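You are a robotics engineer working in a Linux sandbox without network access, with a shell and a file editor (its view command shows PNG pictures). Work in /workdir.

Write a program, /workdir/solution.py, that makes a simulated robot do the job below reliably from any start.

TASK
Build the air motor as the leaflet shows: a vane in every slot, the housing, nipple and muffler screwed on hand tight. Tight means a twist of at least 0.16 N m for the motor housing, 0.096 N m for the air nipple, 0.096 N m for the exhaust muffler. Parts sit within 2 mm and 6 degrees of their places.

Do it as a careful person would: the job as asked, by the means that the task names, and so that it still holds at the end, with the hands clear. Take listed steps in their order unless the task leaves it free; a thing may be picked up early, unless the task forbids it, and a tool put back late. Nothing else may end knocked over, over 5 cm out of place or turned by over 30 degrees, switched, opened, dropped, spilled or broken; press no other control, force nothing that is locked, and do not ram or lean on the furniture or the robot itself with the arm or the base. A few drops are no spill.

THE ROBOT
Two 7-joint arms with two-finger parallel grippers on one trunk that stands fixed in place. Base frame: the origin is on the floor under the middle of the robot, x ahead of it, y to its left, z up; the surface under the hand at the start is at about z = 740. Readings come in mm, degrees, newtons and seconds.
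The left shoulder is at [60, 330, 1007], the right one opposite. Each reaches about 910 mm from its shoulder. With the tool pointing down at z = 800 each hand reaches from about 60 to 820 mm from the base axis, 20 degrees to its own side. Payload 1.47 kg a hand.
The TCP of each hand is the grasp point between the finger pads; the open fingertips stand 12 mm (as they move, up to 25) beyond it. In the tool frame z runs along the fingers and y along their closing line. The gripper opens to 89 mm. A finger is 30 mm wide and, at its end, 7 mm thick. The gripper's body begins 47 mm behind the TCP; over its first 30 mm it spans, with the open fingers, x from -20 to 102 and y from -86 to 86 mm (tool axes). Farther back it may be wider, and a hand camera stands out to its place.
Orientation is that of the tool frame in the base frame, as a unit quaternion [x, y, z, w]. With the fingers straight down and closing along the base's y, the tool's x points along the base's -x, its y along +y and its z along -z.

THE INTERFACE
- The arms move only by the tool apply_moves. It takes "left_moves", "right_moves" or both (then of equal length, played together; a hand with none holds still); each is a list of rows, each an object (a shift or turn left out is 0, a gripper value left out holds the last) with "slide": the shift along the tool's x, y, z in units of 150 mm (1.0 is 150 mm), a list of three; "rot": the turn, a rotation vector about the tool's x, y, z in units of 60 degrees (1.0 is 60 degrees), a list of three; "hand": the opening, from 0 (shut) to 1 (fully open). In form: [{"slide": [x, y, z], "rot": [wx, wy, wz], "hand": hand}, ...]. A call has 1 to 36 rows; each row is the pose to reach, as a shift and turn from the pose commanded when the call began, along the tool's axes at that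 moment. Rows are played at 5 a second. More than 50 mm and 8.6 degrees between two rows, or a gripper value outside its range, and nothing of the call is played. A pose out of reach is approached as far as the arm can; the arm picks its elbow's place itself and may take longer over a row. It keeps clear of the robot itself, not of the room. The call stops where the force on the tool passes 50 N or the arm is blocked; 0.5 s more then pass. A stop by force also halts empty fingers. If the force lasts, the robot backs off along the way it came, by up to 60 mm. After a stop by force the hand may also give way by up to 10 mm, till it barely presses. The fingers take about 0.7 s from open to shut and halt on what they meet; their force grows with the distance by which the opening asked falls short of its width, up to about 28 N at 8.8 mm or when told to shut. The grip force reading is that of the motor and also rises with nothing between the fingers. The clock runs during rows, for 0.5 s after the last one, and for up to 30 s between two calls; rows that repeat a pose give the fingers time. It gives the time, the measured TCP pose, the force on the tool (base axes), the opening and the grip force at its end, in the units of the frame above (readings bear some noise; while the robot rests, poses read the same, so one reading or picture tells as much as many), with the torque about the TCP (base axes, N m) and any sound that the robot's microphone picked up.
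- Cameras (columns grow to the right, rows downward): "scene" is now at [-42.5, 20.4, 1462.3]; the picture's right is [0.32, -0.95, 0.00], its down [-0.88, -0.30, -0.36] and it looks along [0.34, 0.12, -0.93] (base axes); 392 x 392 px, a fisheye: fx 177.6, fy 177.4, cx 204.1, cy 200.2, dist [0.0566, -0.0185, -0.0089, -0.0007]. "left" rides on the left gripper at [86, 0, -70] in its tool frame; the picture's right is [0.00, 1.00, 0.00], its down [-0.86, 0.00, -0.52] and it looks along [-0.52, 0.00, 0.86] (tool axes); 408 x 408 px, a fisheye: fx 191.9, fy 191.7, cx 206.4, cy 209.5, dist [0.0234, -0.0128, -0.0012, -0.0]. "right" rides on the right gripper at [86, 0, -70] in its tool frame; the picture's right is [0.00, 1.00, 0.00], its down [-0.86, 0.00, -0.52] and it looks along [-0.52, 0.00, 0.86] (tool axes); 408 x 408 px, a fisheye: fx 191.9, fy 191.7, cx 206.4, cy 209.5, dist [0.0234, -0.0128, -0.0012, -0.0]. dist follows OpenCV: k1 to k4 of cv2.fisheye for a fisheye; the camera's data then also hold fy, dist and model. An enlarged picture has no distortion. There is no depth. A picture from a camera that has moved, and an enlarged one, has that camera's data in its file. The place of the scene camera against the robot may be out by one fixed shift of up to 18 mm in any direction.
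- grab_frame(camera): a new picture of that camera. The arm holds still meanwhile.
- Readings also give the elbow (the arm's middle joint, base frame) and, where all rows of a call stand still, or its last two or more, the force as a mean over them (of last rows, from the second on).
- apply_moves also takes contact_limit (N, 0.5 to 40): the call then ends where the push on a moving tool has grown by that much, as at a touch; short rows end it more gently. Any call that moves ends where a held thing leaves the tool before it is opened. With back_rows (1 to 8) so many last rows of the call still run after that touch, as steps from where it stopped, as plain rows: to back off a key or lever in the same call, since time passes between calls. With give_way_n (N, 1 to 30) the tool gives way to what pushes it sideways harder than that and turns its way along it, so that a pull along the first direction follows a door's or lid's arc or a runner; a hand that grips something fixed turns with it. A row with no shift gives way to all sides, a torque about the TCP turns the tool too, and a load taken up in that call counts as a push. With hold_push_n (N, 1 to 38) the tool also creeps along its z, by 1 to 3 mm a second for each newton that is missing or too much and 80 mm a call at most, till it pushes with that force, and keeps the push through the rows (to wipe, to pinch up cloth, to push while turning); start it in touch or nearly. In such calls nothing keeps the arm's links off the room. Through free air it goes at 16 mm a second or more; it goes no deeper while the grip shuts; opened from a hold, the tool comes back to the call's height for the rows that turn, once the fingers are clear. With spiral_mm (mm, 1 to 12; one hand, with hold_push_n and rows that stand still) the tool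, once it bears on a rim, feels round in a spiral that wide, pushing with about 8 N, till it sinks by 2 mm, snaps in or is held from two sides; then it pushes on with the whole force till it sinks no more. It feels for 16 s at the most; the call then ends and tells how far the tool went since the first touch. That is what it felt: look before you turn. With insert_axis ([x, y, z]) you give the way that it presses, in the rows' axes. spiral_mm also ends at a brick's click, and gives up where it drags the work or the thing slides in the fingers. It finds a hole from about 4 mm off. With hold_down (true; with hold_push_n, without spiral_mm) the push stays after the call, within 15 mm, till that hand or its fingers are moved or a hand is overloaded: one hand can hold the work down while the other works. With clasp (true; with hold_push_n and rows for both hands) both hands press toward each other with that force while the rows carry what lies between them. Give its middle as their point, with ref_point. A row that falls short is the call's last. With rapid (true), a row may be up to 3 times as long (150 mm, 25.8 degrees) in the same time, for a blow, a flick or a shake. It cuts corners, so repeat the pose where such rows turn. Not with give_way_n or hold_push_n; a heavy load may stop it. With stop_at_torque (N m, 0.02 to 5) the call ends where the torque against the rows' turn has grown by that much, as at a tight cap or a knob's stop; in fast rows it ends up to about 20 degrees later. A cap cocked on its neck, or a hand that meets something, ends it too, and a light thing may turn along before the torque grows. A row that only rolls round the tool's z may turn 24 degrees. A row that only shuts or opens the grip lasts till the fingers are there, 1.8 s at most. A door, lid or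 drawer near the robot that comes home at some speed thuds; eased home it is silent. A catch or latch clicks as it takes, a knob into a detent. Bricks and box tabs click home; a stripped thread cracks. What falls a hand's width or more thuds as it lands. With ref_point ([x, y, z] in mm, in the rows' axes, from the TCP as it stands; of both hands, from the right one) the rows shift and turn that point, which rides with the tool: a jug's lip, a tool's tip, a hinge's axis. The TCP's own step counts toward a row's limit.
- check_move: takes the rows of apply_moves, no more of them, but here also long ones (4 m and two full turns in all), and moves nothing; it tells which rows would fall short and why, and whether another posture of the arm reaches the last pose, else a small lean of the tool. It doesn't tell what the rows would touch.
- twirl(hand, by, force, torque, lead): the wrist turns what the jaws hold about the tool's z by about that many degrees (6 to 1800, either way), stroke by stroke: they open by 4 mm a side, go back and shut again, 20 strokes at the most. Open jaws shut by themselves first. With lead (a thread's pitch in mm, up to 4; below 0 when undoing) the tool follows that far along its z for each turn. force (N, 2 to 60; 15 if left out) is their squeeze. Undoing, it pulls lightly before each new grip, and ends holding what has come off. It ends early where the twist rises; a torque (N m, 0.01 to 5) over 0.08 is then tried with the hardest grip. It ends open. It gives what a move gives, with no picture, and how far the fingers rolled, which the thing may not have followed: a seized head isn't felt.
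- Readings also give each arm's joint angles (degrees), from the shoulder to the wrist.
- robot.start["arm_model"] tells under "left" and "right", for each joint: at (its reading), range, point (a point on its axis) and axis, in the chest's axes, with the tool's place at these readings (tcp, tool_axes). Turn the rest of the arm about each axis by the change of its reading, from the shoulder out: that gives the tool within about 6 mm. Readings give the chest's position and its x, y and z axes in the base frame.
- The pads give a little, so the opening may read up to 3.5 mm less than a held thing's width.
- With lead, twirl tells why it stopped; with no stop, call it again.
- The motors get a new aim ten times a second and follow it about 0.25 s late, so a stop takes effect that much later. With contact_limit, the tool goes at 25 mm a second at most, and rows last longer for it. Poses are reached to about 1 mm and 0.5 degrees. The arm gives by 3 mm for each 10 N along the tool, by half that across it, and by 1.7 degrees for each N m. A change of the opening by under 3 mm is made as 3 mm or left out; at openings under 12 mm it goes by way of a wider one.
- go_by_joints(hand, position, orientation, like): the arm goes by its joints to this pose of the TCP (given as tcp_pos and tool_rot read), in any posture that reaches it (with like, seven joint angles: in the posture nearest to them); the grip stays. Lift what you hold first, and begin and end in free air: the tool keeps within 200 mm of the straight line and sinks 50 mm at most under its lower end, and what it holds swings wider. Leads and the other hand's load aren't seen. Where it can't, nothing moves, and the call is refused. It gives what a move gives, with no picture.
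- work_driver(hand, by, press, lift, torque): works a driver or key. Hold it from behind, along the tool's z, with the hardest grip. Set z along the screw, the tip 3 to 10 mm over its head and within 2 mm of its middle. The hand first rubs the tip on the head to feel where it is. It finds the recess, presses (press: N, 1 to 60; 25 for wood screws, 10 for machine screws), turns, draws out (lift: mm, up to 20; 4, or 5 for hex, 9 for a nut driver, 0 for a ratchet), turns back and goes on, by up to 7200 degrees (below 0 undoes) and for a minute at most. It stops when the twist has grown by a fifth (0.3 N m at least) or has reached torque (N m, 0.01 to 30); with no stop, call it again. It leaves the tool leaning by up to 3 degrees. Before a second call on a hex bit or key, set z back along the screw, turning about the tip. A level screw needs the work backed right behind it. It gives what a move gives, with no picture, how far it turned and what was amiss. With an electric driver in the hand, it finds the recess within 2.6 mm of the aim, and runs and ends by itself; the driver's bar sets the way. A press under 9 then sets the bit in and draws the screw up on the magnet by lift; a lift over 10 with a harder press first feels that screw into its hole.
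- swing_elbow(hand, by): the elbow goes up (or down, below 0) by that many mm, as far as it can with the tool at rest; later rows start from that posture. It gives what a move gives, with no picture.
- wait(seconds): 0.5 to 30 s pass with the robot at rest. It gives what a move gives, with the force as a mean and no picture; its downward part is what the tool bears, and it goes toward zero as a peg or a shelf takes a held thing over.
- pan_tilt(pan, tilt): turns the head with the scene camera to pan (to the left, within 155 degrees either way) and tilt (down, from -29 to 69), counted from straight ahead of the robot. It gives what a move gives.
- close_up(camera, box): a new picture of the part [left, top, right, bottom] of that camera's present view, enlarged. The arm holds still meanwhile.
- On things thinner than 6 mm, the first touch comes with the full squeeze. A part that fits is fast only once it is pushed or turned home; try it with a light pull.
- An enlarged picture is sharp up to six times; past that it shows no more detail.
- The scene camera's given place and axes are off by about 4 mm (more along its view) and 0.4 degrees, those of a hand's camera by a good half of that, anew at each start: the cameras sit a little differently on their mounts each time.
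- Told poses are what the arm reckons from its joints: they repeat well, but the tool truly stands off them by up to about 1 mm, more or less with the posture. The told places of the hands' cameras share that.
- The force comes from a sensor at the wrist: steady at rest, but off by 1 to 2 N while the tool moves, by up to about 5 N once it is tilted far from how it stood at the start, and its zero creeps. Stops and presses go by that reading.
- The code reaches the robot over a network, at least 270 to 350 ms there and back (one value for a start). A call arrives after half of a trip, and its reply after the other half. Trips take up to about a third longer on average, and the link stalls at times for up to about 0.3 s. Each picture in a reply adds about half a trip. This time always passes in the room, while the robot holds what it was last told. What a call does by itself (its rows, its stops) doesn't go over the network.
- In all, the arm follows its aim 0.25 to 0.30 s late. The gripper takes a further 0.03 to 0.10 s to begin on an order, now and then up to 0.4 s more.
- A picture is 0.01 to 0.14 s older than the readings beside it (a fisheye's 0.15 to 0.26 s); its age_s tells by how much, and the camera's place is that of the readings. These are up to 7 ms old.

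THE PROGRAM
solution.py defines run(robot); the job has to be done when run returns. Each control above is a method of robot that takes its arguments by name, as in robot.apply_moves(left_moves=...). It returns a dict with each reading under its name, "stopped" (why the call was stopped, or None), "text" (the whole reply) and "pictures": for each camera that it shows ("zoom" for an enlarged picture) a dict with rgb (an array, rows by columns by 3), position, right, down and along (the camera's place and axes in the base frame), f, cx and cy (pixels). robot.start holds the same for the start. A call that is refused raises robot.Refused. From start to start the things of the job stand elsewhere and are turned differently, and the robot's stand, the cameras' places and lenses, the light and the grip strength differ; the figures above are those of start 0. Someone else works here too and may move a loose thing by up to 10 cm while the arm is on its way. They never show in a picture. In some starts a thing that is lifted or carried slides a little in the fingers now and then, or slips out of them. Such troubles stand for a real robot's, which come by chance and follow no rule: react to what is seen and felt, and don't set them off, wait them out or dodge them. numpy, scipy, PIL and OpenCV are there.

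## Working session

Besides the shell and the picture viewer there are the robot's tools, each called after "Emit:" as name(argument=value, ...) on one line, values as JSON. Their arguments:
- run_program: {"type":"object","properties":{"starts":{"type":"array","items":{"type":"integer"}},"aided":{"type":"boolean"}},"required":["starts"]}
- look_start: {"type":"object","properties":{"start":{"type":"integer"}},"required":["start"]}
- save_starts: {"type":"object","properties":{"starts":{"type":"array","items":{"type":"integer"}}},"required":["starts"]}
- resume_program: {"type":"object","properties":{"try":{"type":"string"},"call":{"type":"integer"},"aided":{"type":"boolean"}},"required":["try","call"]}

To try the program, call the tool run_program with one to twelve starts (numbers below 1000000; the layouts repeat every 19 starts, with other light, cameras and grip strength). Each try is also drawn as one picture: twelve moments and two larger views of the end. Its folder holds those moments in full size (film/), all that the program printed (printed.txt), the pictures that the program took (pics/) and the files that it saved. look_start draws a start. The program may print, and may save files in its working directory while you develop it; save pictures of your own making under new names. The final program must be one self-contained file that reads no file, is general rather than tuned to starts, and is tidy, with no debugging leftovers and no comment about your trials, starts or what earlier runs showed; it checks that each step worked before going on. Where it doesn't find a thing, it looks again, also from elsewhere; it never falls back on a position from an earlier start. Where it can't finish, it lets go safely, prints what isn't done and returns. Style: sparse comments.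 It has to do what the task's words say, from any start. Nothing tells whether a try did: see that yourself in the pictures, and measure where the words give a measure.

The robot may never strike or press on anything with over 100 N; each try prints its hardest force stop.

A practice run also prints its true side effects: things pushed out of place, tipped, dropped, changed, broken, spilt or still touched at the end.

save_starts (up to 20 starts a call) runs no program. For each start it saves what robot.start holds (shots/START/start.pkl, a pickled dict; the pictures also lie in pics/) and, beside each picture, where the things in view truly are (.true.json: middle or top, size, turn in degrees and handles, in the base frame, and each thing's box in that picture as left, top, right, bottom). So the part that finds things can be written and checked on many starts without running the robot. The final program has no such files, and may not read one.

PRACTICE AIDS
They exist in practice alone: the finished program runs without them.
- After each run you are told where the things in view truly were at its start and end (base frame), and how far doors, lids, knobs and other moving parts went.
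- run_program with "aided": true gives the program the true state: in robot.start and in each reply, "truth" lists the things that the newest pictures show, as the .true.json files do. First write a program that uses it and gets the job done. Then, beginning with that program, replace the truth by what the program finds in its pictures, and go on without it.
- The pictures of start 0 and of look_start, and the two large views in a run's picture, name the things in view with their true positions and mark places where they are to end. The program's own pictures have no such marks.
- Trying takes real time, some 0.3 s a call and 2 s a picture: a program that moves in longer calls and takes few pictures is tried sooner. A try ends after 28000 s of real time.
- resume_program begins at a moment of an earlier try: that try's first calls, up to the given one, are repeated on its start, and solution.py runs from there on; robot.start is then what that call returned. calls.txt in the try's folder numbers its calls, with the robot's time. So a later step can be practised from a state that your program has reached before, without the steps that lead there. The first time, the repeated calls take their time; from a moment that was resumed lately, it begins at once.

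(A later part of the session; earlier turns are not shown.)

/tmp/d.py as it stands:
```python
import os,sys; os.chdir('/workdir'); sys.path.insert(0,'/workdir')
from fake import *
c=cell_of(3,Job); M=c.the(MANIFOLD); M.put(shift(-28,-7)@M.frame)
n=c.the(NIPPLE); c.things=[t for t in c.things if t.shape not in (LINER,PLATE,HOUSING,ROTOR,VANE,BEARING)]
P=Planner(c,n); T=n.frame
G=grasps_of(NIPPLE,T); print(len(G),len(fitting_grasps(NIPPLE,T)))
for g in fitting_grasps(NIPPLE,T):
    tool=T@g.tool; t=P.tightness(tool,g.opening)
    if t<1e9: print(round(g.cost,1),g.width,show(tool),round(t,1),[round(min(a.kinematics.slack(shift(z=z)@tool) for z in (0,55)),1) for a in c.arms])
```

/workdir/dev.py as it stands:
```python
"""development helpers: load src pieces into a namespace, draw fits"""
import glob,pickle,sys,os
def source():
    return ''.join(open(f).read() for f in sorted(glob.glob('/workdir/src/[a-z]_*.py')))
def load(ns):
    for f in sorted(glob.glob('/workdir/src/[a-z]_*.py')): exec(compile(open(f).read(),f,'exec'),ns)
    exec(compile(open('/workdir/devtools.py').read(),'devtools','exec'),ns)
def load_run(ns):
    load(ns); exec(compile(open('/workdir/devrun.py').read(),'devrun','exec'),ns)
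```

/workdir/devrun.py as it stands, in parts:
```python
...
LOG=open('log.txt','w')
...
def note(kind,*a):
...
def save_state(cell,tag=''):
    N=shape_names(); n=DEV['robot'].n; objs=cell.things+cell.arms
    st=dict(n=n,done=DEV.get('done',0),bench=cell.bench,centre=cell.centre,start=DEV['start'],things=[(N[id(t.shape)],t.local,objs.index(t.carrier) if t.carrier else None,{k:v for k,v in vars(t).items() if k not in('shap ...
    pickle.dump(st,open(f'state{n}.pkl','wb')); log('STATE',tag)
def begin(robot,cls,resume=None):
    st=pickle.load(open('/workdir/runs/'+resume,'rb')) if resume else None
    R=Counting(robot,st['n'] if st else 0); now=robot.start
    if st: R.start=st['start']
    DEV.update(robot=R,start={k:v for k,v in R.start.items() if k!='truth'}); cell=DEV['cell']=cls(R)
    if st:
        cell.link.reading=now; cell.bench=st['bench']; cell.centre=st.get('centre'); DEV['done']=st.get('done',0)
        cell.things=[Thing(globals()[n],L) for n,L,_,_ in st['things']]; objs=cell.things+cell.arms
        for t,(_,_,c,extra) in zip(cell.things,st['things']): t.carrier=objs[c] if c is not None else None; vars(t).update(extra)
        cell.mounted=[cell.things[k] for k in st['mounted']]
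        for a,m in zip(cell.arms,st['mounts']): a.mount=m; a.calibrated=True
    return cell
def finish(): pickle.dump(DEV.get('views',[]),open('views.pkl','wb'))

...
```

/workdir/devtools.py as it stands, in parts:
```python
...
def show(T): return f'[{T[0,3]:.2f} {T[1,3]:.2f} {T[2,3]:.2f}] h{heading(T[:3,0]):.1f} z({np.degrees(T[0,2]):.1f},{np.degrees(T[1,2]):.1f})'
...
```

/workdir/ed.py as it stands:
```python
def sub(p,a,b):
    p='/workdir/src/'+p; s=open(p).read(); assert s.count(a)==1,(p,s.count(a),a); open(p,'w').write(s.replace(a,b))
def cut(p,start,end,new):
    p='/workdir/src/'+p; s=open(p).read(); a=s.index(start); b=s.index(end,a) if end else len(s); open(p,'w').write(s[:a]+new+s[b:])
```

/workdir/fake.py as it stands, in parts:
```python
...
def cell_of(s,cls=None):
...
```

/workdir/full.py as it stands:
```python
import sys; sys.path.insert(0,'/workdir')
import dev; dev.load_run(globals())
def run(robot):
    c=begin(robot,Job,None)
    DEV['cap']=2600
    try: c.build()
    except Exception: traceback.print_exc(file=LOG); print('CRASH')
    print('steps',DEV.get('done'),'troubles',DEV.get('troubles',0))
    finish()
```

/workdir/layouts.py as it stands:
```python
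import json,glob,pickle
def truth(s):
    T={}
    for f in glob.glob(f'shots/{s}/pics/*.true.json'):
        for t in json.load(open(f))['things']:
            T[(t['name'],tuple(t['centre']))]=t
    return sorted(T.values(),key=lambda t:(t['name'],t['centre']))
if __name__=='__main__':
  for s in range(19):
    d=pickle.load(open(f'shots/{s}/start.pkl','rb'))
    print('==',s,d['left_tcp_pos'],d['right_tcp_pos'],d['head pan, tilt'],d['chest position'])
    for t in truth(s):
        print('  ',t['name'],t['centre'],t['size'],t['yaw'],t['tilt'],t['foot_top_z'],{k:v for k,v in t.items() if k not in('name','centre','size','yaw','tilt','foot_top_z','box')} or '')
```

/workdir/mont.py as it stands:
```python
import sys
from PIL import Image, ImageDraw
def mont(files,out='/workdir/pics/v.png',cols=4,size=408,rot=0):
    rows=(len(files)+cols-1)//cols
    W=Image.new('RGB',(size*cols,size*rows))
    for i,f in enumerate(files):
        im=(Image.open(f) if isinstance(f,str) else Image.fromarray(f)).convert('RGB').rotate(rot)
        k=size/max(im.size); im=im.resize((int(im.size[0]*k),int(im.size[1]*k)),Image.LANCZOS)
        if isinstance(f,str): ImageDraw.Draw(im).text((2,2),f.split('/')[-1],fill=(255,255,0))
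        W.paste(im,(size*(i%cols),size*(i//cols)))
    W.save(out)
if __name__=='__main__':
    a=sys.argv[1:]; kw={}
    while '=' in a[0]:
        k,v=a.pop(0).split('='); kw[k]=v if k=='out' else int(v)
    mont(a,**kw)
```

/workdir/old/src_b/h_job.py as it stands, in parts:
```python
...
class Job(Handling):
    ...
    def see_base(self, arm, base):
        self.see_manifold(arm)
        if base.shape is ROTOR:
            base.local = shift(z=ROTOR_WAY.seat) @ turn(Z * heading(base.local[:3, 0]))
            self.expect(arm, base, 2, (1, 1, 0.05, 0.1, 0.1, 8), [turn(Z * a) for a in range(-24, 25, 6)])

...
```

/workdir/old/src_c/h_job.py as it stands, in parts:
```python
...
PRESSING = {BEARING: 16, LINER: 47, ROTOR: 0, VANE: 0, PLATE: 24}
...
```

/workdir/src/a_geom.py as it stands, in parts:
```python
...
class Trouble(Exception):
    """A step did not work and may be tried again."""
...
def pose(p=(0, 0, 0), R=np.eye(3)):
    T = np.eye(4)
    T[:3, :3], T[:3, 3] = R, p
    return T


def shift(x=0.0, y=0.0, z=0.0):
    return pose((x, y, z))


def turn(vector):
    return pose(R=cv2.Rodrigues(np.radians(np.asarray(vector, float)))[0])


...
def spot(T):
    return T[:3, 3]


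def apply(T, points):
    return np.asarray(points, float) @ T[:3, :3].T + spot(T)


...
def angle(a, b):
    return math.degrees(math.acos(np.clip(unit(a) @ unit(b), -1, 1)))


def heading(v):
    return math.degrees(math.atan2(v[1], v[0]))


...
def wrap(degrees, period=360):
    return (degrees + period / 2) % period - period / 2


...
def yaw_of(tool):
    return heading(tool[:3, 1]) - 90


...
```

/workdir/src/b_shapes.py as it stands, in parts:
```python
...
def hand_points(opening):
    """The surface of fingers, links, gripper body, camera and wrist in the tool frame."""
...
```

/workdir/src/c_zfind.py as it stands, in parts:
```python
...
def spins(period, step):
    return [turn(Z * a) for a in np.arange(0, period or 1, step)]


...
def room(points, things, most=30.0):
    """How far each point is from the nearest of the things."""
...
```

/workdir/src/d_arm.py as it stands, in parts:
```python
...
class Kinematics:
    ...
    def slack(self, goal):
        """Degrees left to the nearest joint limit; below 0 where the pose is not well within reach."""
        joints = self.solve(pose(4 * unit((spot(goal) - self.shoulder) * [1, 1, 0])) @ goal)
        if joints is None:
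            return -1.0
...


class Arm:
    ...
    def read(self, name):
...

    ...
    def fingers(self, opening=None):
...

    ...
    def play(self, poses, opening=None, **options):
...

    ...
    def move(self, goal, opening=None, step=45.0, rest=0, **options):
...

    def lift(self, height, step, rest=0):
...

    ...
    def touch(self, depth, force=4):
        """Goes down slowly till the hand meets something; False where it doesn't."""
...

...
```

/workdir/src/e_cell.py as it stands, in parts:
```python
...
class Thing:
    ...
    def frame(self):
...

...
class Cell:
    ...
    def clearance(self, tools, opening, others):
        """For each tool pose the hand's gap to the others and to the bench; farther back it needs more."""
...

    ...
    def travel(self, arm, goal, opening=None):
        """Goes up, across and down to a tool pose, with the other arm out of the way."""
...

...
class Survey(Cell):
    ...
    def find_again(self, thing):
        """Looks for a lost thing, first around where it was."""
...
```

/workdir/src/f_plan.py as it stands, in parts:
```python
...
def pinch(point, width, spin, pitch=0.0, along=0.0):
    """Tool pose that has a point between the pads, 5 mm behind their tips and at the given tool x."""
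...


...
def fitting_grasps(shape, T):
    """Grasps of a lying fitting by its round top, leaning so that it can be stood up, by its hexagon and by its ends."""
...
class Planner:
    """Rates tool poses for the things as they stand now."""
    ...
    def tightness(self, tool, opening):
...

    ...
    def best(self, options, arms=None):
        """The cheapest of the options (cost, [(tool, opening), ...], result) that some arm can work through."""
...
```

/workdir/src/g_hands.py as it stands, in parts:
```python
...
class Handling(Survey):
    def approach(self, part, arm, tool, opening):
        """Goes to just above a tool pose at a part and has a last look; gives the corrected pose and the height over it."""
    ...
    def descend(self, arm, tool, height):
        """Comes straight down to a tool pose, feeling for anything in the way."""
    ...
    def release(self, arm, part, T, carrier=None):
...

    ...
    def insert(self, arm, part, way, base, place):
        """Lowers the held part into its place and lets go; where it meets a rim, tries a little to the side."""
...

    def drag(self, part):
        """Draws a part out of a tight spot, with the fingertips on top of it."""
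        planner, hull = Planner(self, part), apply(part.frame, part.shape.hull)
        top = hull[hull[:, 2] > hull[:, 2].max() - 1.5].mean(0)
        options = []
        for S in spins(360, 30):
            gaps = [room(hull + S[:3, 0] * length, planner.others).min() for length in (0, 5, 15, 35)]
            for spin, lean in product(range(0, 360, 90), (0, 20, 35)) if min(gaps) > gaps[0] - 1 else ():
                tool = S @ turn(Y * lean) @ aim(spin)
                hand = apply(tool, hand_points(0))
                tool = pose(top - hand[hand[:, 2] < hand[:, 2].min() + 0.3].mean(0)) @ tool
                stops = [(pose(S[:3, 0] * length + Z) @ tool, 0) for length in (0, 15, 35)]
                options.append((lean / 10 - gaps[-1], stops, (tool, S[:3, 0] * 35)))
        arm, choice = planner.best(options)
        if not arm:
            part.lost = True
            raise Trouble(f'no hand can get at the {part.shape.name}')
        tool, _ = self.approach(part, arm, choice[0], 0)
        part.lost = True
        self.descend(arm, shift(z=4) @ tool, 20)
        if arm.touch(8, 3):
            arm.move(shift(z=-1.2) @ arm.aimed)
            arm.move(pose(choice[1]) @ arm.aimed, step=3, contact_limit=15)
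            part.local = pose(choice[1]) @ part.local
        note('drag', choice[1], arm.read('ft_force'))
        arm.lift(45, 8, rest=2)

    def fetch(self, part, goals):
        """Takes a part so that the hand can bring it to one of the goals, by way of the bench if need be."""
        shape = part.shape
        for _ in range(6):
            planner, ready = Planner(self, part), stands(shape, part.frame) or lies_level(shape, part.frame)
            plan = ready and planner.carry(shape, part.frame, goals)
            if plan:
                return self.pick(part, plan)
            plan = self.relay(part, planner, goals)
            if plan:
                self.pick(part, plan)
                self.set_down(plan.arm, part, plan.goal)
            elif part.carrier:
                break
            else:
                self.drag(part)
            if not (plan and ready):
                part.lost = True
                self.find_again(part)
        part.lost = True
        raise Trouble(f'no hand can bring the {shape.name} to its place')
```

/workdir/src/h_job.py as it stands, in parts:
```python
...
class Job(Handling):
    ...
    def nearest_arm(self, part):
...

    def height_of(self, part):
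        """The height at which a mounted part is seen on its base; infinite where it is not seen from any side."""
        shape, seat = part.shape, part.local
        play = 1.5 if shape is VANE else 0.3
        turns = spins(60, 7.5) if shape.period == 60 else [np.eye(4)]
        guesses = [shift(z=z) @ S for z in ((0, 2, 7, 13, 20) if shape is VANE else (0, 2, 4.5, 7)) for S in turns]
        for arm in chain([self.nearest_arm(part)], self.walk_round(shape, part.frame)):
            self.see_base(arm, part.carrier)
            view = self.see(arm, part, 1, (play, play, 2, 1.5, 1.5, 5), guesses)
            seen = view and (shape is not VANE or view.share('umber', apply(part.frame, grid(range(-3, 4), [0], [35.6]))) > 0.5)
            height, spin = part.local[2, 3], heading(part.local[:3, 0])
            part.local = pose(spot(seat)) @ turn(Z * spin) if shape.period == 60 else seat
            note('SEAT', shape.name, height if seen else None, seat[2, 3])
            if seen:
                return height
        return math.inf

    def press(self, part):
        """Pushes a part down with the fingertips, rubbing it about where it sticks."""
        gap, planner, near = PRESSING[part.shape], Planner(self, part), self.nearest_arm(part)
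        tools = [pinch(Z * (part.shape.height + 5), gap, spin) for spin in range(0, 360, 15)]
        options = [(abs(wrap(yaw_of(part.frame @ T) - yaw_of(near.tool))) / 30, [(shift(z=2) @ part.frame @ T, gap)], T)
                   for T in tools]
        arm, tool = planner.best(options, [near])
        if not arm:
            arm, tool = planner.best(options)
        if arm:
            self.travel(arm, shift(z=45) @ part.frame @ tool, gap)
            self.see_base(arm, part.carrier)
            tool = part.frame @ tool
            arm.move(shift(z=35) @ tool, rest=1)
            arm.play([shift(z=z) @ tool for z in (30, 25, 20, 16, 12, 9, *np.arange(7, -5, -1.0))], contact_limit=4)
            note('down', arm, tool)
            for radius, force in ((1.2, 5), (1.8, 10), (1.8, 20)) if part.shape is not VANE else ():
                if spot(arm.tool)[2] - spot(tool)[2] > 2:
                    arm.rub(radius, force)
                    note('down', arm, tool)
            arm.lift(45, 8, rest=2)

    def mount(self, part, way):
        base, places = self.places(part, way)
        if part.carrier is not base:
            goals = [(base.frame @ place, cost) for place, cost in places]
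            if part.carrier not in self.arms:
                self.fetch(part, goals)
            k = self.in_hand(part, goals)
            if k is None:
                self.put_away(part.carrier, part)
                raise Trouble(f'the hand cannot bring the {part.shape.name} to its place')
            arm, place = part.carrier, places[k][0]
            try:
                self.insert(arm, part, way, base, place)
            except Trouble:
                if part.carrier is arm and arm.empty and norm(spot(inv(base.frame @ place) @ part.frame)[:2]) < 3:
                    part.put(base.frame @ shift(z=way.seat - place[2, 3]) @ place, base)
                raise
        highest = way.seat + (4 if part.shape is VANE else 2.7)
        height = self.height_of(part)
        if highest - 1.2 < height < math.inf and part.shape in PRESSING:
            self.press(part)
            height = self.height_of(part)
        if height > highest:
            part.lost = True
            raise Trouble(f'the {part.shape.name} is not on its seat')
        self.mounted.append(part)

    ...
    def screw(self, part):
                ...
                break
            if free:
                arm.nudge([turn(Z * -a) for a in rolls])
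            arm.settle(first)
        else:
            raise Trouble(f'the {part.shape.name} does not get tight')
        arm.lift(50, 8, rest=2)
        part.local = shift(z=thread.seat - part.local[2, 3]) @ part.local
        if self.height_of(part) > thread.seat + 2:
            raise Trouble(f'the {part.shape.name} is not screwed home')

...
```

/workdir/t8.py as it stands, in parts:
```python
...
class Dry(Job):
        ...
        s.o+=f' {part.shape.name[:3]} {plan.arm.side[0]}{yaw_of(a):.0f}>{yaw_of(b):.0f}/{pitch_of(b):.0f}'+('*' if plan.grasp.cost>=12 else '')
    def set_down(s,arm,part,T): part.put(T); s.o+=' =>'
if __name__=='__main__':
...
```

```bash
cd /workdir && cat >> /tmp/d.py <<'E'
for g in fitting_grasps(NIPPLE,T):
    tool=T@g.tool
    print(round(g.cost,1),g.width,show(tool),round(angle(tool[:3,2],-Z)),[(s.name,round(c.clearance([shift(z=z)@tool for z in (0,7,25,55,85)],g.opening,[(s,S)])[0].min(),1)) for s,S in P.others if c.clearance([shift(z=z)@tool for z in (0,7,25,55,85)],g.opening,[(s,S)])[0].min()<3], c.clearance([tool],g.opening,[])[1].round(1))
E
python3 /tmp/d.py | cut -c1-170 | tail -22; grep "confirm nipple\|see nipple\|inspect nipple" runs/029_start41/log.txt | head -3; ls shots/3/pics
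```

```text
49 44.1 [755.18 -179.51 768.97] h83.0 z(-3.5,-28.4) 30 [('manifold', np.float64(0.7)), ('rack', np.float64(-2.6))] [2.1]
49 44.1 [752.92 -197.97 768.97] h83.0 z(3.5,28.4) 30 [('rack', np.float64(-7.1))] [2.1]
0 11.3 [737.42 -178.84 767.09] h173.0 z(49.2,-6.0) 60 [('manifold', np.float64(-14.8)), ('rack', np.float64(-7.3)), ('muffler', np.float64(-11.6))] [-42.9]
0 11.3 [737.42 -178.84 767.09] h-7.0 z(49.2,-6.0) 60 [('manifold', np.float64(-5.0)), ('rack', np.float64(-7.3))] [1.3]
0 11.3 [737.89 -178.90 768.43] h173.0 z(45.4,-5.6) 53 [('manifold', np.float64(-13.0)), ('rack', np.float64(-7.2)), ('muffler', np.float64(-8.6))] [-29.8]
0 11.3 [737.89 -178.90 768.43] h-7.0 z(45.4,-5.6) 53 [('manifold', np.float64(-2.4)), ('rack', np.float64(-7.2))] [1.3]
2 11.3 [737.98 -178.91 769.55] h173.0 z(40.2,-4.9) 45 [('manifold', np.float64(-6.7)), ('rack', np.float64(-7.4)), ('muffler', np.float64(-8.7))] [-14.3]
2 11.3 [737.98 -178.91 769.55] h-7.0 z(40.2,-4.9) 45 [('manifold', np.float64(-0.7)), ('rack', np.float64(-7.4))] [1.3]
5 11.3 [737.11 -178.80 770.12] h173.0 z(34.2,-4.2) 37 [('manifold', np.float64(-0.2)), ('rack', np.float64(-6.8)), ('muffler', np.float64(-9.4))] [1.3]
5 11.3 [737.11 -178.80 770.12] h-7.0 z(34.2,-4.2) 37 [('manifold', np.float64(-0.2)), ('rack', np.float64(-6.8))] [1.3]
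8 11.3 [734.83 -178.52 770.22] h173.0 z(28.4,-3.5) 30 [('manifold', np.float64(-0.7)), ('rack', np.float64(-7.1)), ('muffler', np.float64(-3.1))] [1.3]
8 11.3 [734.83 -178.52 770.22] h-7.0 z(28.4,-3.5) 30 [('manifold', np.float64(-0.7)), ('rack', np.float64(-7.1))] [1.3]
-5.0 19 [762.00 -181.86 766.41] h173.0 z(0.0,0.0) 0 [('rack', np.float64(-6.6))] [1.4]
-5.0 19 [762.00 -181.86 766.41] h-7.0 z(-0.0,0.0) 0 [('rack', np.float64(-6.6))] [1.4]
-2.3 19 [754.06 -180.88 766.41] h173.0 z(0.0,0.0) 0 [('rack', np.float64(-6.6))] [1.4]
-2.3 19 [754.06 -180.88 766.41] h-7.0 z(-0.0,0.0) 0 [('rack', np.float64(-6.6))] [1.4]
-2.3 19 [769.94 -182.83 766.41] h173.0 z(0.0,0.0) 0 [('rack', np.float64(-6.4))] [1.4]
-2.3 19 [769.94 -182.83 766.41] h-7.0 z(-0.0,0.0) 0 [('rack', np.float64(-6.4))] [1.4]
-0.3 19 [748.10 -180.15 766.41] h173.0 z(0.0,0.0) 0 [('rack', np.float64(-6.6))] [1.4]
-0.3 19 [748.10 -180.15 766.41] h-7.0 z(-0.0,0.0) 0 [('rack', np.float64(-6.6))] [1.4]
0.0 19 [776.89 -183.69 766.41] h173.0 z(0.0,0.0) 0 [('rack', np.float64(0.1))] [1.4]
0.0 19 [776.89 -183.69 766.41] h-7.0 z(-0.0,0.0) 0 [('stand', np.float64(-2.3)), ('rack', np.float64(0.1))] [1.4]
[26 42s] confirm nipple 0.00 [753.82 -162.41 748.50] h0.0 z(0.0,-57.3) d [0. 0. 0.] r [0. 0. 0.]
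[27 42s] confirm nipple 0.11 [818.51 -401.56 748.32] h-179.5 z(-0.4,57.3) d [0. 0. 0.] r [-0. -0. -0.]
[33 55s] confirm nipple 0.41 [777.64 -184.18 748.79] h-97.5 z(-56.8,7.1) d [0. 0. 0.] r [0. 0. 0.]
000_left.json
000_left.png
000_left.true.json
000_right.json
000_right.png
000_right.true.json
000_scene.json
000_scene.png
000_scene.true.json
```

```bash
cd /workdir && python3 mont.py cols=2 size=500 runs/029_start41/o033.jpg runs/029_start41/o026.jpg; grep -n "rack" runs/029_start41/log.txt | head -3; python3 - <<'E'
import pickle,numpy as np
st=pickle.load(open('/workdir/runs/029_start41/state47.pkl','rb'))
for n,L,c,e in st['things']:
    if c is None: print(n,L[:3,3].round(1),np.degrees(np.arctan2(L[1,0],L[0,0])).round(1))
E
```

```text
MANIFOLD [720.8 -69.  740. ] 89.9
LEAFLET [866.8 171.  740. ] 1.0
VANE_RACK [610.2 176.2 740. ] 0.2
LEAFLET_BACK [ 826.8 -309.   740. ] 0.0
BEARING_RACK [ 730.  -325.1  740. ] 0.2
HOUSING [ 527.9 -198.7  740. ] 58.3
MUFFLER [ 611.7 -184.1  750.3] 71.0
LINER [626.2 -14.4 740. ] 4.0
ROTOR [536.  -59.8 740. ] 30.7
NIPPLE [ 776.7 -183.9  749.9] -97.1
PLATE [757.  258.7 740. ] -133.9
```

View /workdir/pics/v.png

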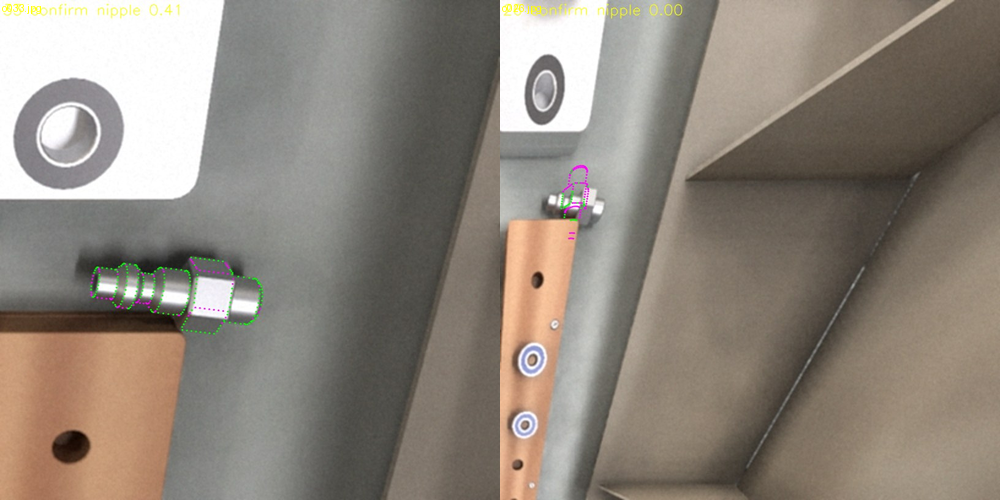

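```bash
cd /workdir && cat > /tmp/d.py <<'E'
import os,sys; os.chdir('/workdir'); sys.path.insert(0,'/workdir')
from fake import *
c=cell_of(3,Job); M=c.the(MANIFOLD); M.put(shift(-28,-7)@M.frame)
part=c.the(NIPPLE); c.things=[t for t in c.things if t.shape not in (LINER,PLATE,ROTOR,VANE,BEARING)]; c.the(HOUSING).put(M.frame@shift(z=22.6))
planner, hull = Planner(c, part), apply(part.frame, part.shape.hull)
top = hull[hull[:, 2] > hull[:, 2].max() - 1.5].mean(0); print(top)
for S in spins(360, 30):
    gaps = [room(hull + S[:3, 0] * length, planner.others).min() for length in (0, 5, 15, 35)]
    print(heading(S[:3,0]),np.round(gaps,1))
    for spin, lean in product(range(0, 360, 90), (0, 20, 35)) if min(gaps) > gaps[0] - 1 else ():
        tool = S @ turn(Y * lean) @ aim(spin)
        hand = apply(tool, hand_points(0))
        tool = pose(top - hand[hand[:, 2] < hand[:, 2].min() + 0.3].mean(0)) @ tool
        stops = [(pose(S[:3, 0] * length + Z) @ tool, 0) for length in (0, 15, 35)]
        t=[planner.tightness(*s) for s in stops]
        if max(t)<1e9: print('   ',spin,lean,np.round(t,1),[round(min(c.arms[1].kinematics.slack(shift(z=z)@s[0]) for z in (0,55)),1) for s in stops])
E
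python3 /tmp/d.py
```

```text
[ 762.51 -181.92  756.9 ]
0.0 [-1.   3.1  4.9  9.5]
    0 0 [4.1 4.1 1.8] [-1.0, -1.0, -1.0]
    0 20 [4.1 3.2 6.1] [-1.0, -1.0, -1.0]
    90 0 [4.1 3.  1.9] [-1.0, -1.0, -1.0]
    270 0 [4.1 3.  1.9] [-1.0, -1.0, -1.0]
29.999999999999996 [-1.   2.8 11.1 16.8]
    0 0 [4.1 4.1 2. ] [-1.0, -1.0, -1.0]
    0 20 [4.1 3.2 2.3] [-1.0, -1.0, -1.0]
    90 0 [4.1 3.1 1.8] [-1.0, -1.0, -1.0]
    90 20 [4.1 3.1 7.4] [-1.0, -1.0, -1.0]
59.99999999999999 [-1.   3.2 11.4 25.1]
    0 0 [4.1 4.1 2. ] [-1.0, -1.0, -1.0]
    0 20 [4.1 3.1 2.3] [-1.0, -1.0, -1.0]
    0 35 [4.  2.8 2. ] [-1.0, -1.0, -1.0]
    90 0 [4.1 2.8 3.2] [-1.0, -1.0, -1.0]
    180 0 [4.1 4.1 2. ] [-1.0, -1.0, -1.0]
    180 20 [4.1 3.1 3.5] [-1.0, -1.0, -1.0]
90.0 [-1.   3.6  7.7  7.6]
    0 0 [4.1 4.1 2.7] [-1.0, -1.0, -1.0]
    0 20 [4.1 2.9 6.6] [-1.0, -1.0, -1.0]
    90 0 [4.1 2.3 2.7] [-1.0, -1.0, -1.0]
    90 20 [4.1 2.9 3.1] [-1.0, -1.0, -1.0]
    90 35 [4.1 4.  4. ] [-1.0, -1.0, -1.0]
    180 0 [4.1 4.1 3.2] [-1.0, -1.0, -1.0]
    180 20 [5.5 4.3 6.6] [-1.0, -1.0, -1.0]
    270 0 [4.1 2.3 3.2] [-1.0, -1.0, -1.0]
119.99999999999999 [-1.   2.6  2.4 -9.6]
150.0 [-1.   0.8  5.5 -3.1]
180.0 [-1.  -1.4 -2.  -2. ]
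-150.0 [-1.  -3.6 -7.4 -7.5]
-120.00000000000004 [-1.  -4.  -7.4 -7.5]
-90.00000000000001 [-1.  -1.9 -7.5 -7.5]
-59.99999999999999 [-1.  -0.5 -7.3 -7.5]
-30.00000000000003 [-1.   1.4 -2.6  4.8]
```

```bash
cd /workdir && mv src src_new && cp -r old/src_d src && python3 t8.py 3; rm -r src; mv src_new src; diff old/src_d/b_shapes.py src/b_shapes.py | grep -c .
```

```text
3:  SLIDE r[-28   0   0] bea r90>90/0 lin r-176>-90/0 rot r-239>-240/0 van l-180>-0/15 van l0>-60/15 van r0>60/15 van r0>-240/15 van r0>-180/0 van r-180>-120/0 end l61>-75/15 bea r45>45/0 hou r59>60/0 [r92] nip r83>0/0* => nip l-270>-45/37 [r54] muf r-109>0/-15* => muf r-270>30/45 [r54] 17s
39
```

```bash
cd /workdir && python3 - <<'E'
from ed import *
cut('g_hands.py',"    def drag","    def fetch",'''    def drag_plan(self, part):
        """The hand, its pose with the fingertips on top of a part, and the shift that draws the part into the open."""
        planner, hull = Planner(self, part), apply(part.frame, part.shape.hull)
        top = hull[hull[:, 2] > hull[:, 2].max() - 1.5].mean(0)
        steps = [S[:3, 0] * 35 for S in spins(360, 30)]
        gaps = np.array([[room(hull + step * t, planner.others).min() for t in (0, 0.15, 0.5, 1)] for step in steps])
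        ways = [k for k in np.argsort(-gaps[:, -1]) if gaps[k].min() > gaps[k, 0] - 1][:4]
        options = []
        for S, lean, spin in product(spins(360, 45), (0, 20, 35), range(0, 360, 90)):
            tool = S @ turn(Y * lean) @ aim(spin)
            hand = apply(tool, hand_points(0))
            tool = pose(top - hand[hand[:, 2] < hand[:, 2].min() + 0.3].mean(0)) @ tool
            options += [(lean / 10 - gaps[k, -1], [(pose(steps[k] * t + Z) @ tool, 0) for t in (0, 0.5, 1)], (tool, steps[k]))
                        for k in ways]
        arm, choice = planner.best(options)
        if not arm:
            part.lost = True
            raise Trouble(f'no hand can get at the {part.shape.name}')
        return arm, *choice

    def drag(self, part):
        """Draws a part out of a spot that is too tight for the fingers."""
        arm, tool, step = self.drag_plan(part)
        tool, _ = self.approach(part, arm, tool, 0)
        part.lost = True
        self.descend(arm, shift(z=4) @ tool, 20)
        if arm.touch(8, 3):
            arm.move(shift(z=-1.2) @ arm.aimed)
            arm.move(pose(step) @ arm.aimed, step=3, contact_limit=15)
            part.local = pose(step) @ part.local
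        note('drag', step, arm.read('ft_force'))
        arm.lift(45, 8, rest=2)

''')
E
python3 - <<'E'
s=open('/workdir/t8.py').read()
s=s.replace("    def set_down(s,arm","    def drag(s,part):\n        arm,tool,step=s.drag_plan(part); s.o+=f' DRAG {arm.side[0]} {show(tool)} {step}'; part.put(pose(step)@part.frame)\n    def find_again(s,part): part.lost=False\n    def set_down(s,arm")
open('/workdir/t8.py','w').write(s)
E
python3 t8.py 3; cat t17.py
```

```text
3:  SLIDE r[-28  -7   0] bea r90>90/0 lin r-176>-90/0 rot r-239>-240/0 van l-180>-0/15 van l0>-60/15 van r0>60/15 van r0>-240/15 van r0>-180/0 van r-180>-120/0 end l-119>-255/-15 bea r45>45/0 hou r-106>-105/0 [r92] DRAG r [768.22 -181.92 784.62] h-0.0 z(19.6,-0.0) [17.5  30.31  0.  ] nip r83>0/15* => nip l-270>-45/37 [r54] muf r-109>0/-15* => muf r-270>30/45 [r54] 21s
"""offline: random resting poses of dropped parts; is there a plan?"""
from fake import *
import sys,time
rng=np.random.default_rng(int(sys.argv[1])); name=sys.argv[2]; shape=globals()[name]; lean=float(sys.argv[3])
for it in range(int(sys.argv[4])):
    s=rng.integers(19); c=cell_of(s,Job); M=c.the(MANIFOLD); part=c.all(shape)[rng.integers(len(c.all(shape)))]
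    order=[LINER,ROTOR,VANE,PLATE,HOUSING,NIPPLE,MUFFLER]
    for sh,z in ((LINER,34),(ROTOR,26.6),(PLATE,70),(HOUSING,22.6)):
        if shape is not BEARING and order.index(sh)<order.index(shape): c.the(sh).put(M.frame@shift(z=z),M)
    c.things=[t for t in c.things if t is part or t.shape is not VANE or shape is not VANE]
    a=part.middle; b=spot(M.frame)
    for _ in range(200):
        p=a+(b-a)*rng.random()+rng.normal(0,20,3); T=turn(Z*rng.uniform(0,360))@turn(X*lean)@turn(Z*(0 if shape is VANE else rng.uniform(0,360)))
        T=shift(*(p-middle_of(shape,T))[:2],740-apply(T,shape.hull)[:,2].min())@T
        for z in (0,15,16.5,22):
            S=shift(z=z)@T; o=c.others(part)
            if room(apply(S,shape.hull),o).min()>-0.1 and (z==0 or room(middle_of(shape,S)[None]*[1,1,0]+Z*(740+z-1),o)[0]<0): break
        else: continue
        break
    part.put(S); t=time.time(); P=Planner(c,part)
    plan=c.relay(part,P,[(M.frame@shift(z=90)@R,0) for R in spins(360,60)])
    gap=room(apply(S,shape.hull)+Z*2,c.others(part)).min()
    if plan and len(sys.argv)>5: continue
    print(s,name,f'h{heading(S[:3,2]):.0f}',min(c.others(part),key=lambda o:room(apply(S,shape.hull)+Z*3,[o]).min())[0].name,(part.middle-b).round(),f'gap {gap:.0f}',(plan and (plan.arm.side,f'tilt {tilt(plan.goal):.0f}',f'lean {angle((plan.start@plan.grasp.tool)[:3,2],-Z):.0f}>{angle((plan.goal@plan.grasp.tool)[:3,2],-Z):.0f}',plan.grasp.width,round(plan.grasp.cost))),f'{time.time()-t:.0f}s',flush=True)
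```

```bash
cd /workdir && python3 - <<'E'
s=open('devrun.py').read()
s=s.replace("if k not in('shape','local','carrier')})","if k not in('shape','local','carrier','source')}|{'src':(objs.index(t.source[0]) if t.source[0] else None,t.source[1])})")
s=s.replace("        cell.mounted=[cell","        for t in cell.things:\n            k,L=vars(t).pop('src',(None,t.local)); t.source=(objs[k] if k is not None else None,L)\n        cell.mounted=[cell")
open('devrun.py','w').write(s)
E
cat > solution.py <<'E'
import sys,os; sys.path.insert(0,'/workdir')
import dev; dev.load_run(globals())
def run(robot):
    s=os.getcwd().split('start')[-1]
    st,k,way={'48':('029_start48/state347.pkl',1,UPPER_BEARING),'40':('029_start40/state50.pkl',0,LOWER_BEARING),'42':('029_start42/state63.pkl',0,LOWER_BEARING),'45':('029_start45/state243.pkl',1,UPPER_BEARING)}[s]
    c=begin(robot,Job,st)
    for a in c.arms: a.aimed=a.tool
    part,M=c.all(BEARING)[k],c.the(MANIFOLD); arm=min(c.arms,key=lambda a:norm(spot(a.tool)-M.middle))
    try:
        if s=='48': part.put(M.frame@shift(z=way.seat),M)
        else: c.release(arm,part,M.frame@shift(z=way.seat),M)
        c.mount(part,way)
    except Exception: traceback.print_exc(file=LOG); print('CRASH')
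    finish(); print(''.join(l[:130]+'\n' for l in open('log.txt').read().split('\n') if 'manifold' not in l))
E
```

```text
(no output)
```

Emit:
resume_program(try="029_start48", call=404)

```text
start 48: the program ran to its end; ended at 741 s after 10 calls; force stops 0; side effects: none; picture: runs/030_start48/film.png
truly, at the start (base frame, mm): motor bearing middle [680.0, -83.0, 768.0], turned -90.0 degrees; motor bearing middle [680.0, -139.0, 768.0], turned -90.0 degrees; cylinder liner middle [571.0, 70.0, 758.0], turned 46.0 degrees; slotted rotor middle [624.0, -232.0, 778.0], turned 22.0 degrees; rotor vane middle [560.0, 465.0, 762.0], turned 0.0 degrees; rotor vane middle [560.0, 429.0, 762.0], turned 0.0 degrees; rotor vane middle [560.0, 393.0, 762.0], turned 0.0 degrees; rotor vane middle [560.0, 357.0, 762.0], turned 0.0 degrees; rotor vane middle [560.0, 321.0, 762.0], turned 0.0 degrees; rotor vane middle [560.0, 285.0, 762.0], turned 0.0 degrees; end plate middle [483.0, 191.0, 747.0], turned -170.0 degrees; motor housing middle [492.0, -140.0, 774.0], turned -80.0 degrees; air nipple middle [603.0, -122.0, 748.0], turned -63.0 degrees; exhaust muffler middle [581.0, -35.0, 748.0], turned -51.0 degrees; motor manifold middle [670.0, 130.0, 777.0], turned -90.0 degrees
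truly, at the end (base frame, mm): motor bearing middle [670.0, 130.0, 770.0], turned 152.0 degrees; motor bearing middle [670.0, 130.0, 820.0], turned 73.0 degrees; cylinder liner middle [669.0, 130.0, 792.0], turned -92.0 degrees; slotted rotor middle [670.0, 130.0, 806.0], turned -81.0 degrees; rotor vane middle [660.0, 142.0, 792.0], turned -48.0 degrees; rotor vane middle [655.0, 128.0, 792.0], turned 11.0 degrees; end plate middle [670.0, 130.0, 817.0], turned -92.0 degrees; motor housing middle [492.0, -140.0, 774.0], turned -80.0 degrees; air nipple middle [603.0, -122.0, 748.0], turned -63.0 degrees; exhaust muffler middle [581.0, -35.0, 748.0], turned -51.0 degrees; motor manifold middle [670.0, 130.0, 777.0], turned -90.0 degrees; fuse leaflet middle [876.0, -90.0, 873.0], turned 90.0 degrees; motor leaflet middle [897.0, 371.0, 873.0], turned -90.0 degrees
[349 727s] see bearing 0.88 [669.30 130.12 820.99] h89.8 z(-0.2,0.1) d [ 0.57  0.55 81.47] r [-0.2  0.2 -0. ]
[349 727s] SEAT bearing 81.47 76.0
[354 737s] down off [-0.42  0.02  0.93] [ 0.1 -0.1 -0.2] F [-0.1 -0.5  1.2] stopped in row 17 (left hand): the force on the tool c
[357 739s] see bearing 0.91 [669.96 129.81 816.15] h89.9 z(-0.0,-0.7) d [-0.02 -0.01 76.61] r [0.7 0.3 0. ]
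[357 739s] SEAT bearing 76.61 76.0
```

Emit:
resume_program(try="029_start40", call=73)

```text
start 40: the program ran to its end; ended at 175 s after 17 calls; force stops 0; side effects: none; picture: runs/031_start40/film.png
truly, at the start (base frame, mm): motor bearing middle [630.0, -233.0, 768.0], turned -90.0 degrees; motor bearing middle [630.0, -289.0, 768.0], turned -90.0 degrees; cylinder liner middle [431.0, 308.0, 758.0], turned 63.0 degrees; slotted rotor middle [442.0, 25.0, 780.0], turned 180.0 degrees; rotor vane middle [510.0, 315.0, 762.0], turned 0.0 degrees; rotor vane middle [510.0, 279.0, 762.0], turned 0.0 degrees; rotor vane middle [510.0, 243.0, 762.0], turned 0.0 degrees; rotor vane middle [510.0, 207.0, 762.0], turned 0.0 degrees; rotor vane middle [510.0, 171.0, 762.0], turned 0.0 degrees; rotor vane middle [510.0, 135.0, 762.0], turned 0.0 degrees; end plate middle [619.0, 297.0, 747.0], turned 34.0 degrees; motor housing middle [473.0, -138.0, 774.0], turned 133.0 degrees; air nipple middle [582.0, -253.0, 748.0], turned -35.0 degrees; exhaust muffler middle [486.0, -225.0, 748.0], turned -12.0 degrees; motor manifold middle [620.0, -20.0, 777.0], turned -90.0 degrees
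truly, at the end (base frame, mm): motor bearing middle [620.0, -20.0, 770.0], turned -91.0 degrees; motor bearing middle [630.0, -289.0, 768.0], turned -90.0 degrees; cylinder liner middle [431.0, 308.0, 758.0], turned 63.0 degrees; slotted rotor middle [442.0, 25.0, 780.0], turned 180.0 degrees; rotor vane middle [510.0, 171.0, 762.0], turned 0.0 degrees; rotor vane middle [510.0, 135.0, 762.0], turned 0.0 degrees; end plate middle [619.0, 297.0, 747.0], turned 34.0 degrees; motor housing middle [473.0, -138.0, 774.0], turned 133.0 degrees; air nipple middle [582.0, -253.0, 748.0], turned -35.0 degrees; exhaust muffler middle [486.0, -225.0, 748.0], turned -12.0 degrees; motor manifold middle [620.0, -20.0, 777.0], turned -90.0 degrees; fuse leaflet middle [826.0, -240.0, 873.0], turned 90.0 degrees; motor leaflet middle [850.0, 247.0, 873.0], turned -100.0 degrees; filter lid middle [495.0, 650.0, 754.0], turned -90.0 degrees; filter element middle [495.0, 730.0, 751.0], turned -90.0 degrees; oil dipstick middle [635.0, 632.0, 785.0], turned -90.0 degrees
[54 145s] see bearing 0.52 [619.54 -18.82 766.79] h89.8 z(-1.1,-1.2) d [ 0.68  0.78 26.67] r [ 1.1 -1.1 -0. ]
[54 145s] SEAT bearing None 26.0
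[58 154s] see bearing 0.69 [619.05 -20.94 767.80] h89.8 z(-0.4,-0.7) d [-0.81  0.67 28.16] r [ 0.7 -0.4  0. ]
[58 154s] SEAT bearing 28.16 26.0
[63 165s] down off [ 0.67 -0.52  5.27] [0.  0.1 0.1] F [-0.2 -0.1  1.1] stopped in row 13 (right hand): the force on the tool chan
[64 171s] down off [0.77 0.08 0.07] [ 0.  -0.   0.1] F [-0.2 -1.1  4.5] 
[67 173s] see bearing 0.90 [619.72 -20.49 766.13] h89.8 z(0.3,-0.1) d [ 0.03 -0.11 25.93] r [ 0.1  0.2 -0. ]
[67 173s] SEAT bearing 25.93 26.0
```

```bash
cd /workdir && python3 - <<'E'
from ed import *
sub('h_job.py','''"""The height at which a mounted part is seen on its base; infinite where it is not seen from any side."""''','''"""How far above its seat a mounted part is seen; infinite where it is not seen from any side."""''')
sub('h_job.py',"""            if seen:
                return height
""","""            if seen:
                return height - seat[2, 3]
""")
cut('h_job.py',"    def press","    def mount(",'''    def press(self, part):
        """Pushes a part down with the fingertips, rubbing it about where it sticks; True where it is felt to be down."""
        gap, planner, near = PRESSING[part.shape], Planner(self, part), self.nearest_arm(part)
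        tools = [pinch(Z * (part.shape.height + 5), gap, spin) for spin in range(0, 360, 15)]
        options = [(abs(wrap(yaw_of(part.frame @ T) - yaw_of(near.tool))) / 30, [(shift(z=2) @ part.frame @ T, gap)], T)
                   for T in tools]
        arm, tool = planner.best(options, [near])
        if not arm:
            arm, tool = planner.best(options)
        if not arm:
            return True
        self.travel(arm, shift(z=45) @ part.frame @ tool, gap)
        self.see_base(arm, part.carrier)
        tool = part.frame @ tool
        arm.move(shift(z=35) @ tool, rest=1)
        arm.play([shift(z=z) @ tool for z in (30, 25, 20, 16, 12, 9, *np.arange(7, -5, -1.0))], contact_limit=4)
        note('down', arm, tool)
        for radius, force in ((1.2, 5), (1.8, 10), (1.8, 20)) if part.shape is not VANE else ():
            if 2 < spot(arm.tool)[2] - spot(tool)[2] < 12:
                arm.rub(radius, force)
                note('down', arm, tool)
        down = spot(arm.tool)[2] - spot(tool)[2] < 2.5
        arm.lift(45, 8, rest=2)
        return down

    def seat(self, part):
        """Makes sure that a part is on its seat. A cocked bearing looks much like a seated one, so it is always pressed."""
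        limit = 4 if part.shape is VANE else 2.7
        height = limit if part.shape is BEARING else self.height_of(part)
        if limit - 1.2 < height < math.inf and part.shape in PRESSING:
            height = self.height_of(part) if self.press(part) else math.inf
        if height > limit:
            part.lost = True
            raise Trouble(f'the {part.shape.name} is not on its seat')

''')
cut('h_job.py',"        highest = way.seat","        self.mounted.append","        self.seat(part)\n")
sub('h_job.py',"if self.height_of(part) > thread.seat + 2:","if self.height_of(part) > 2:")
E
python3 lint.py | grep -v "undefined note"; cp full.py solution.py
```

```text
undefined show in pick
undefined DEV in build
unused globals ['Job']
unused methods ['build']
unknown attrs []
long lines [] lines 1827
```

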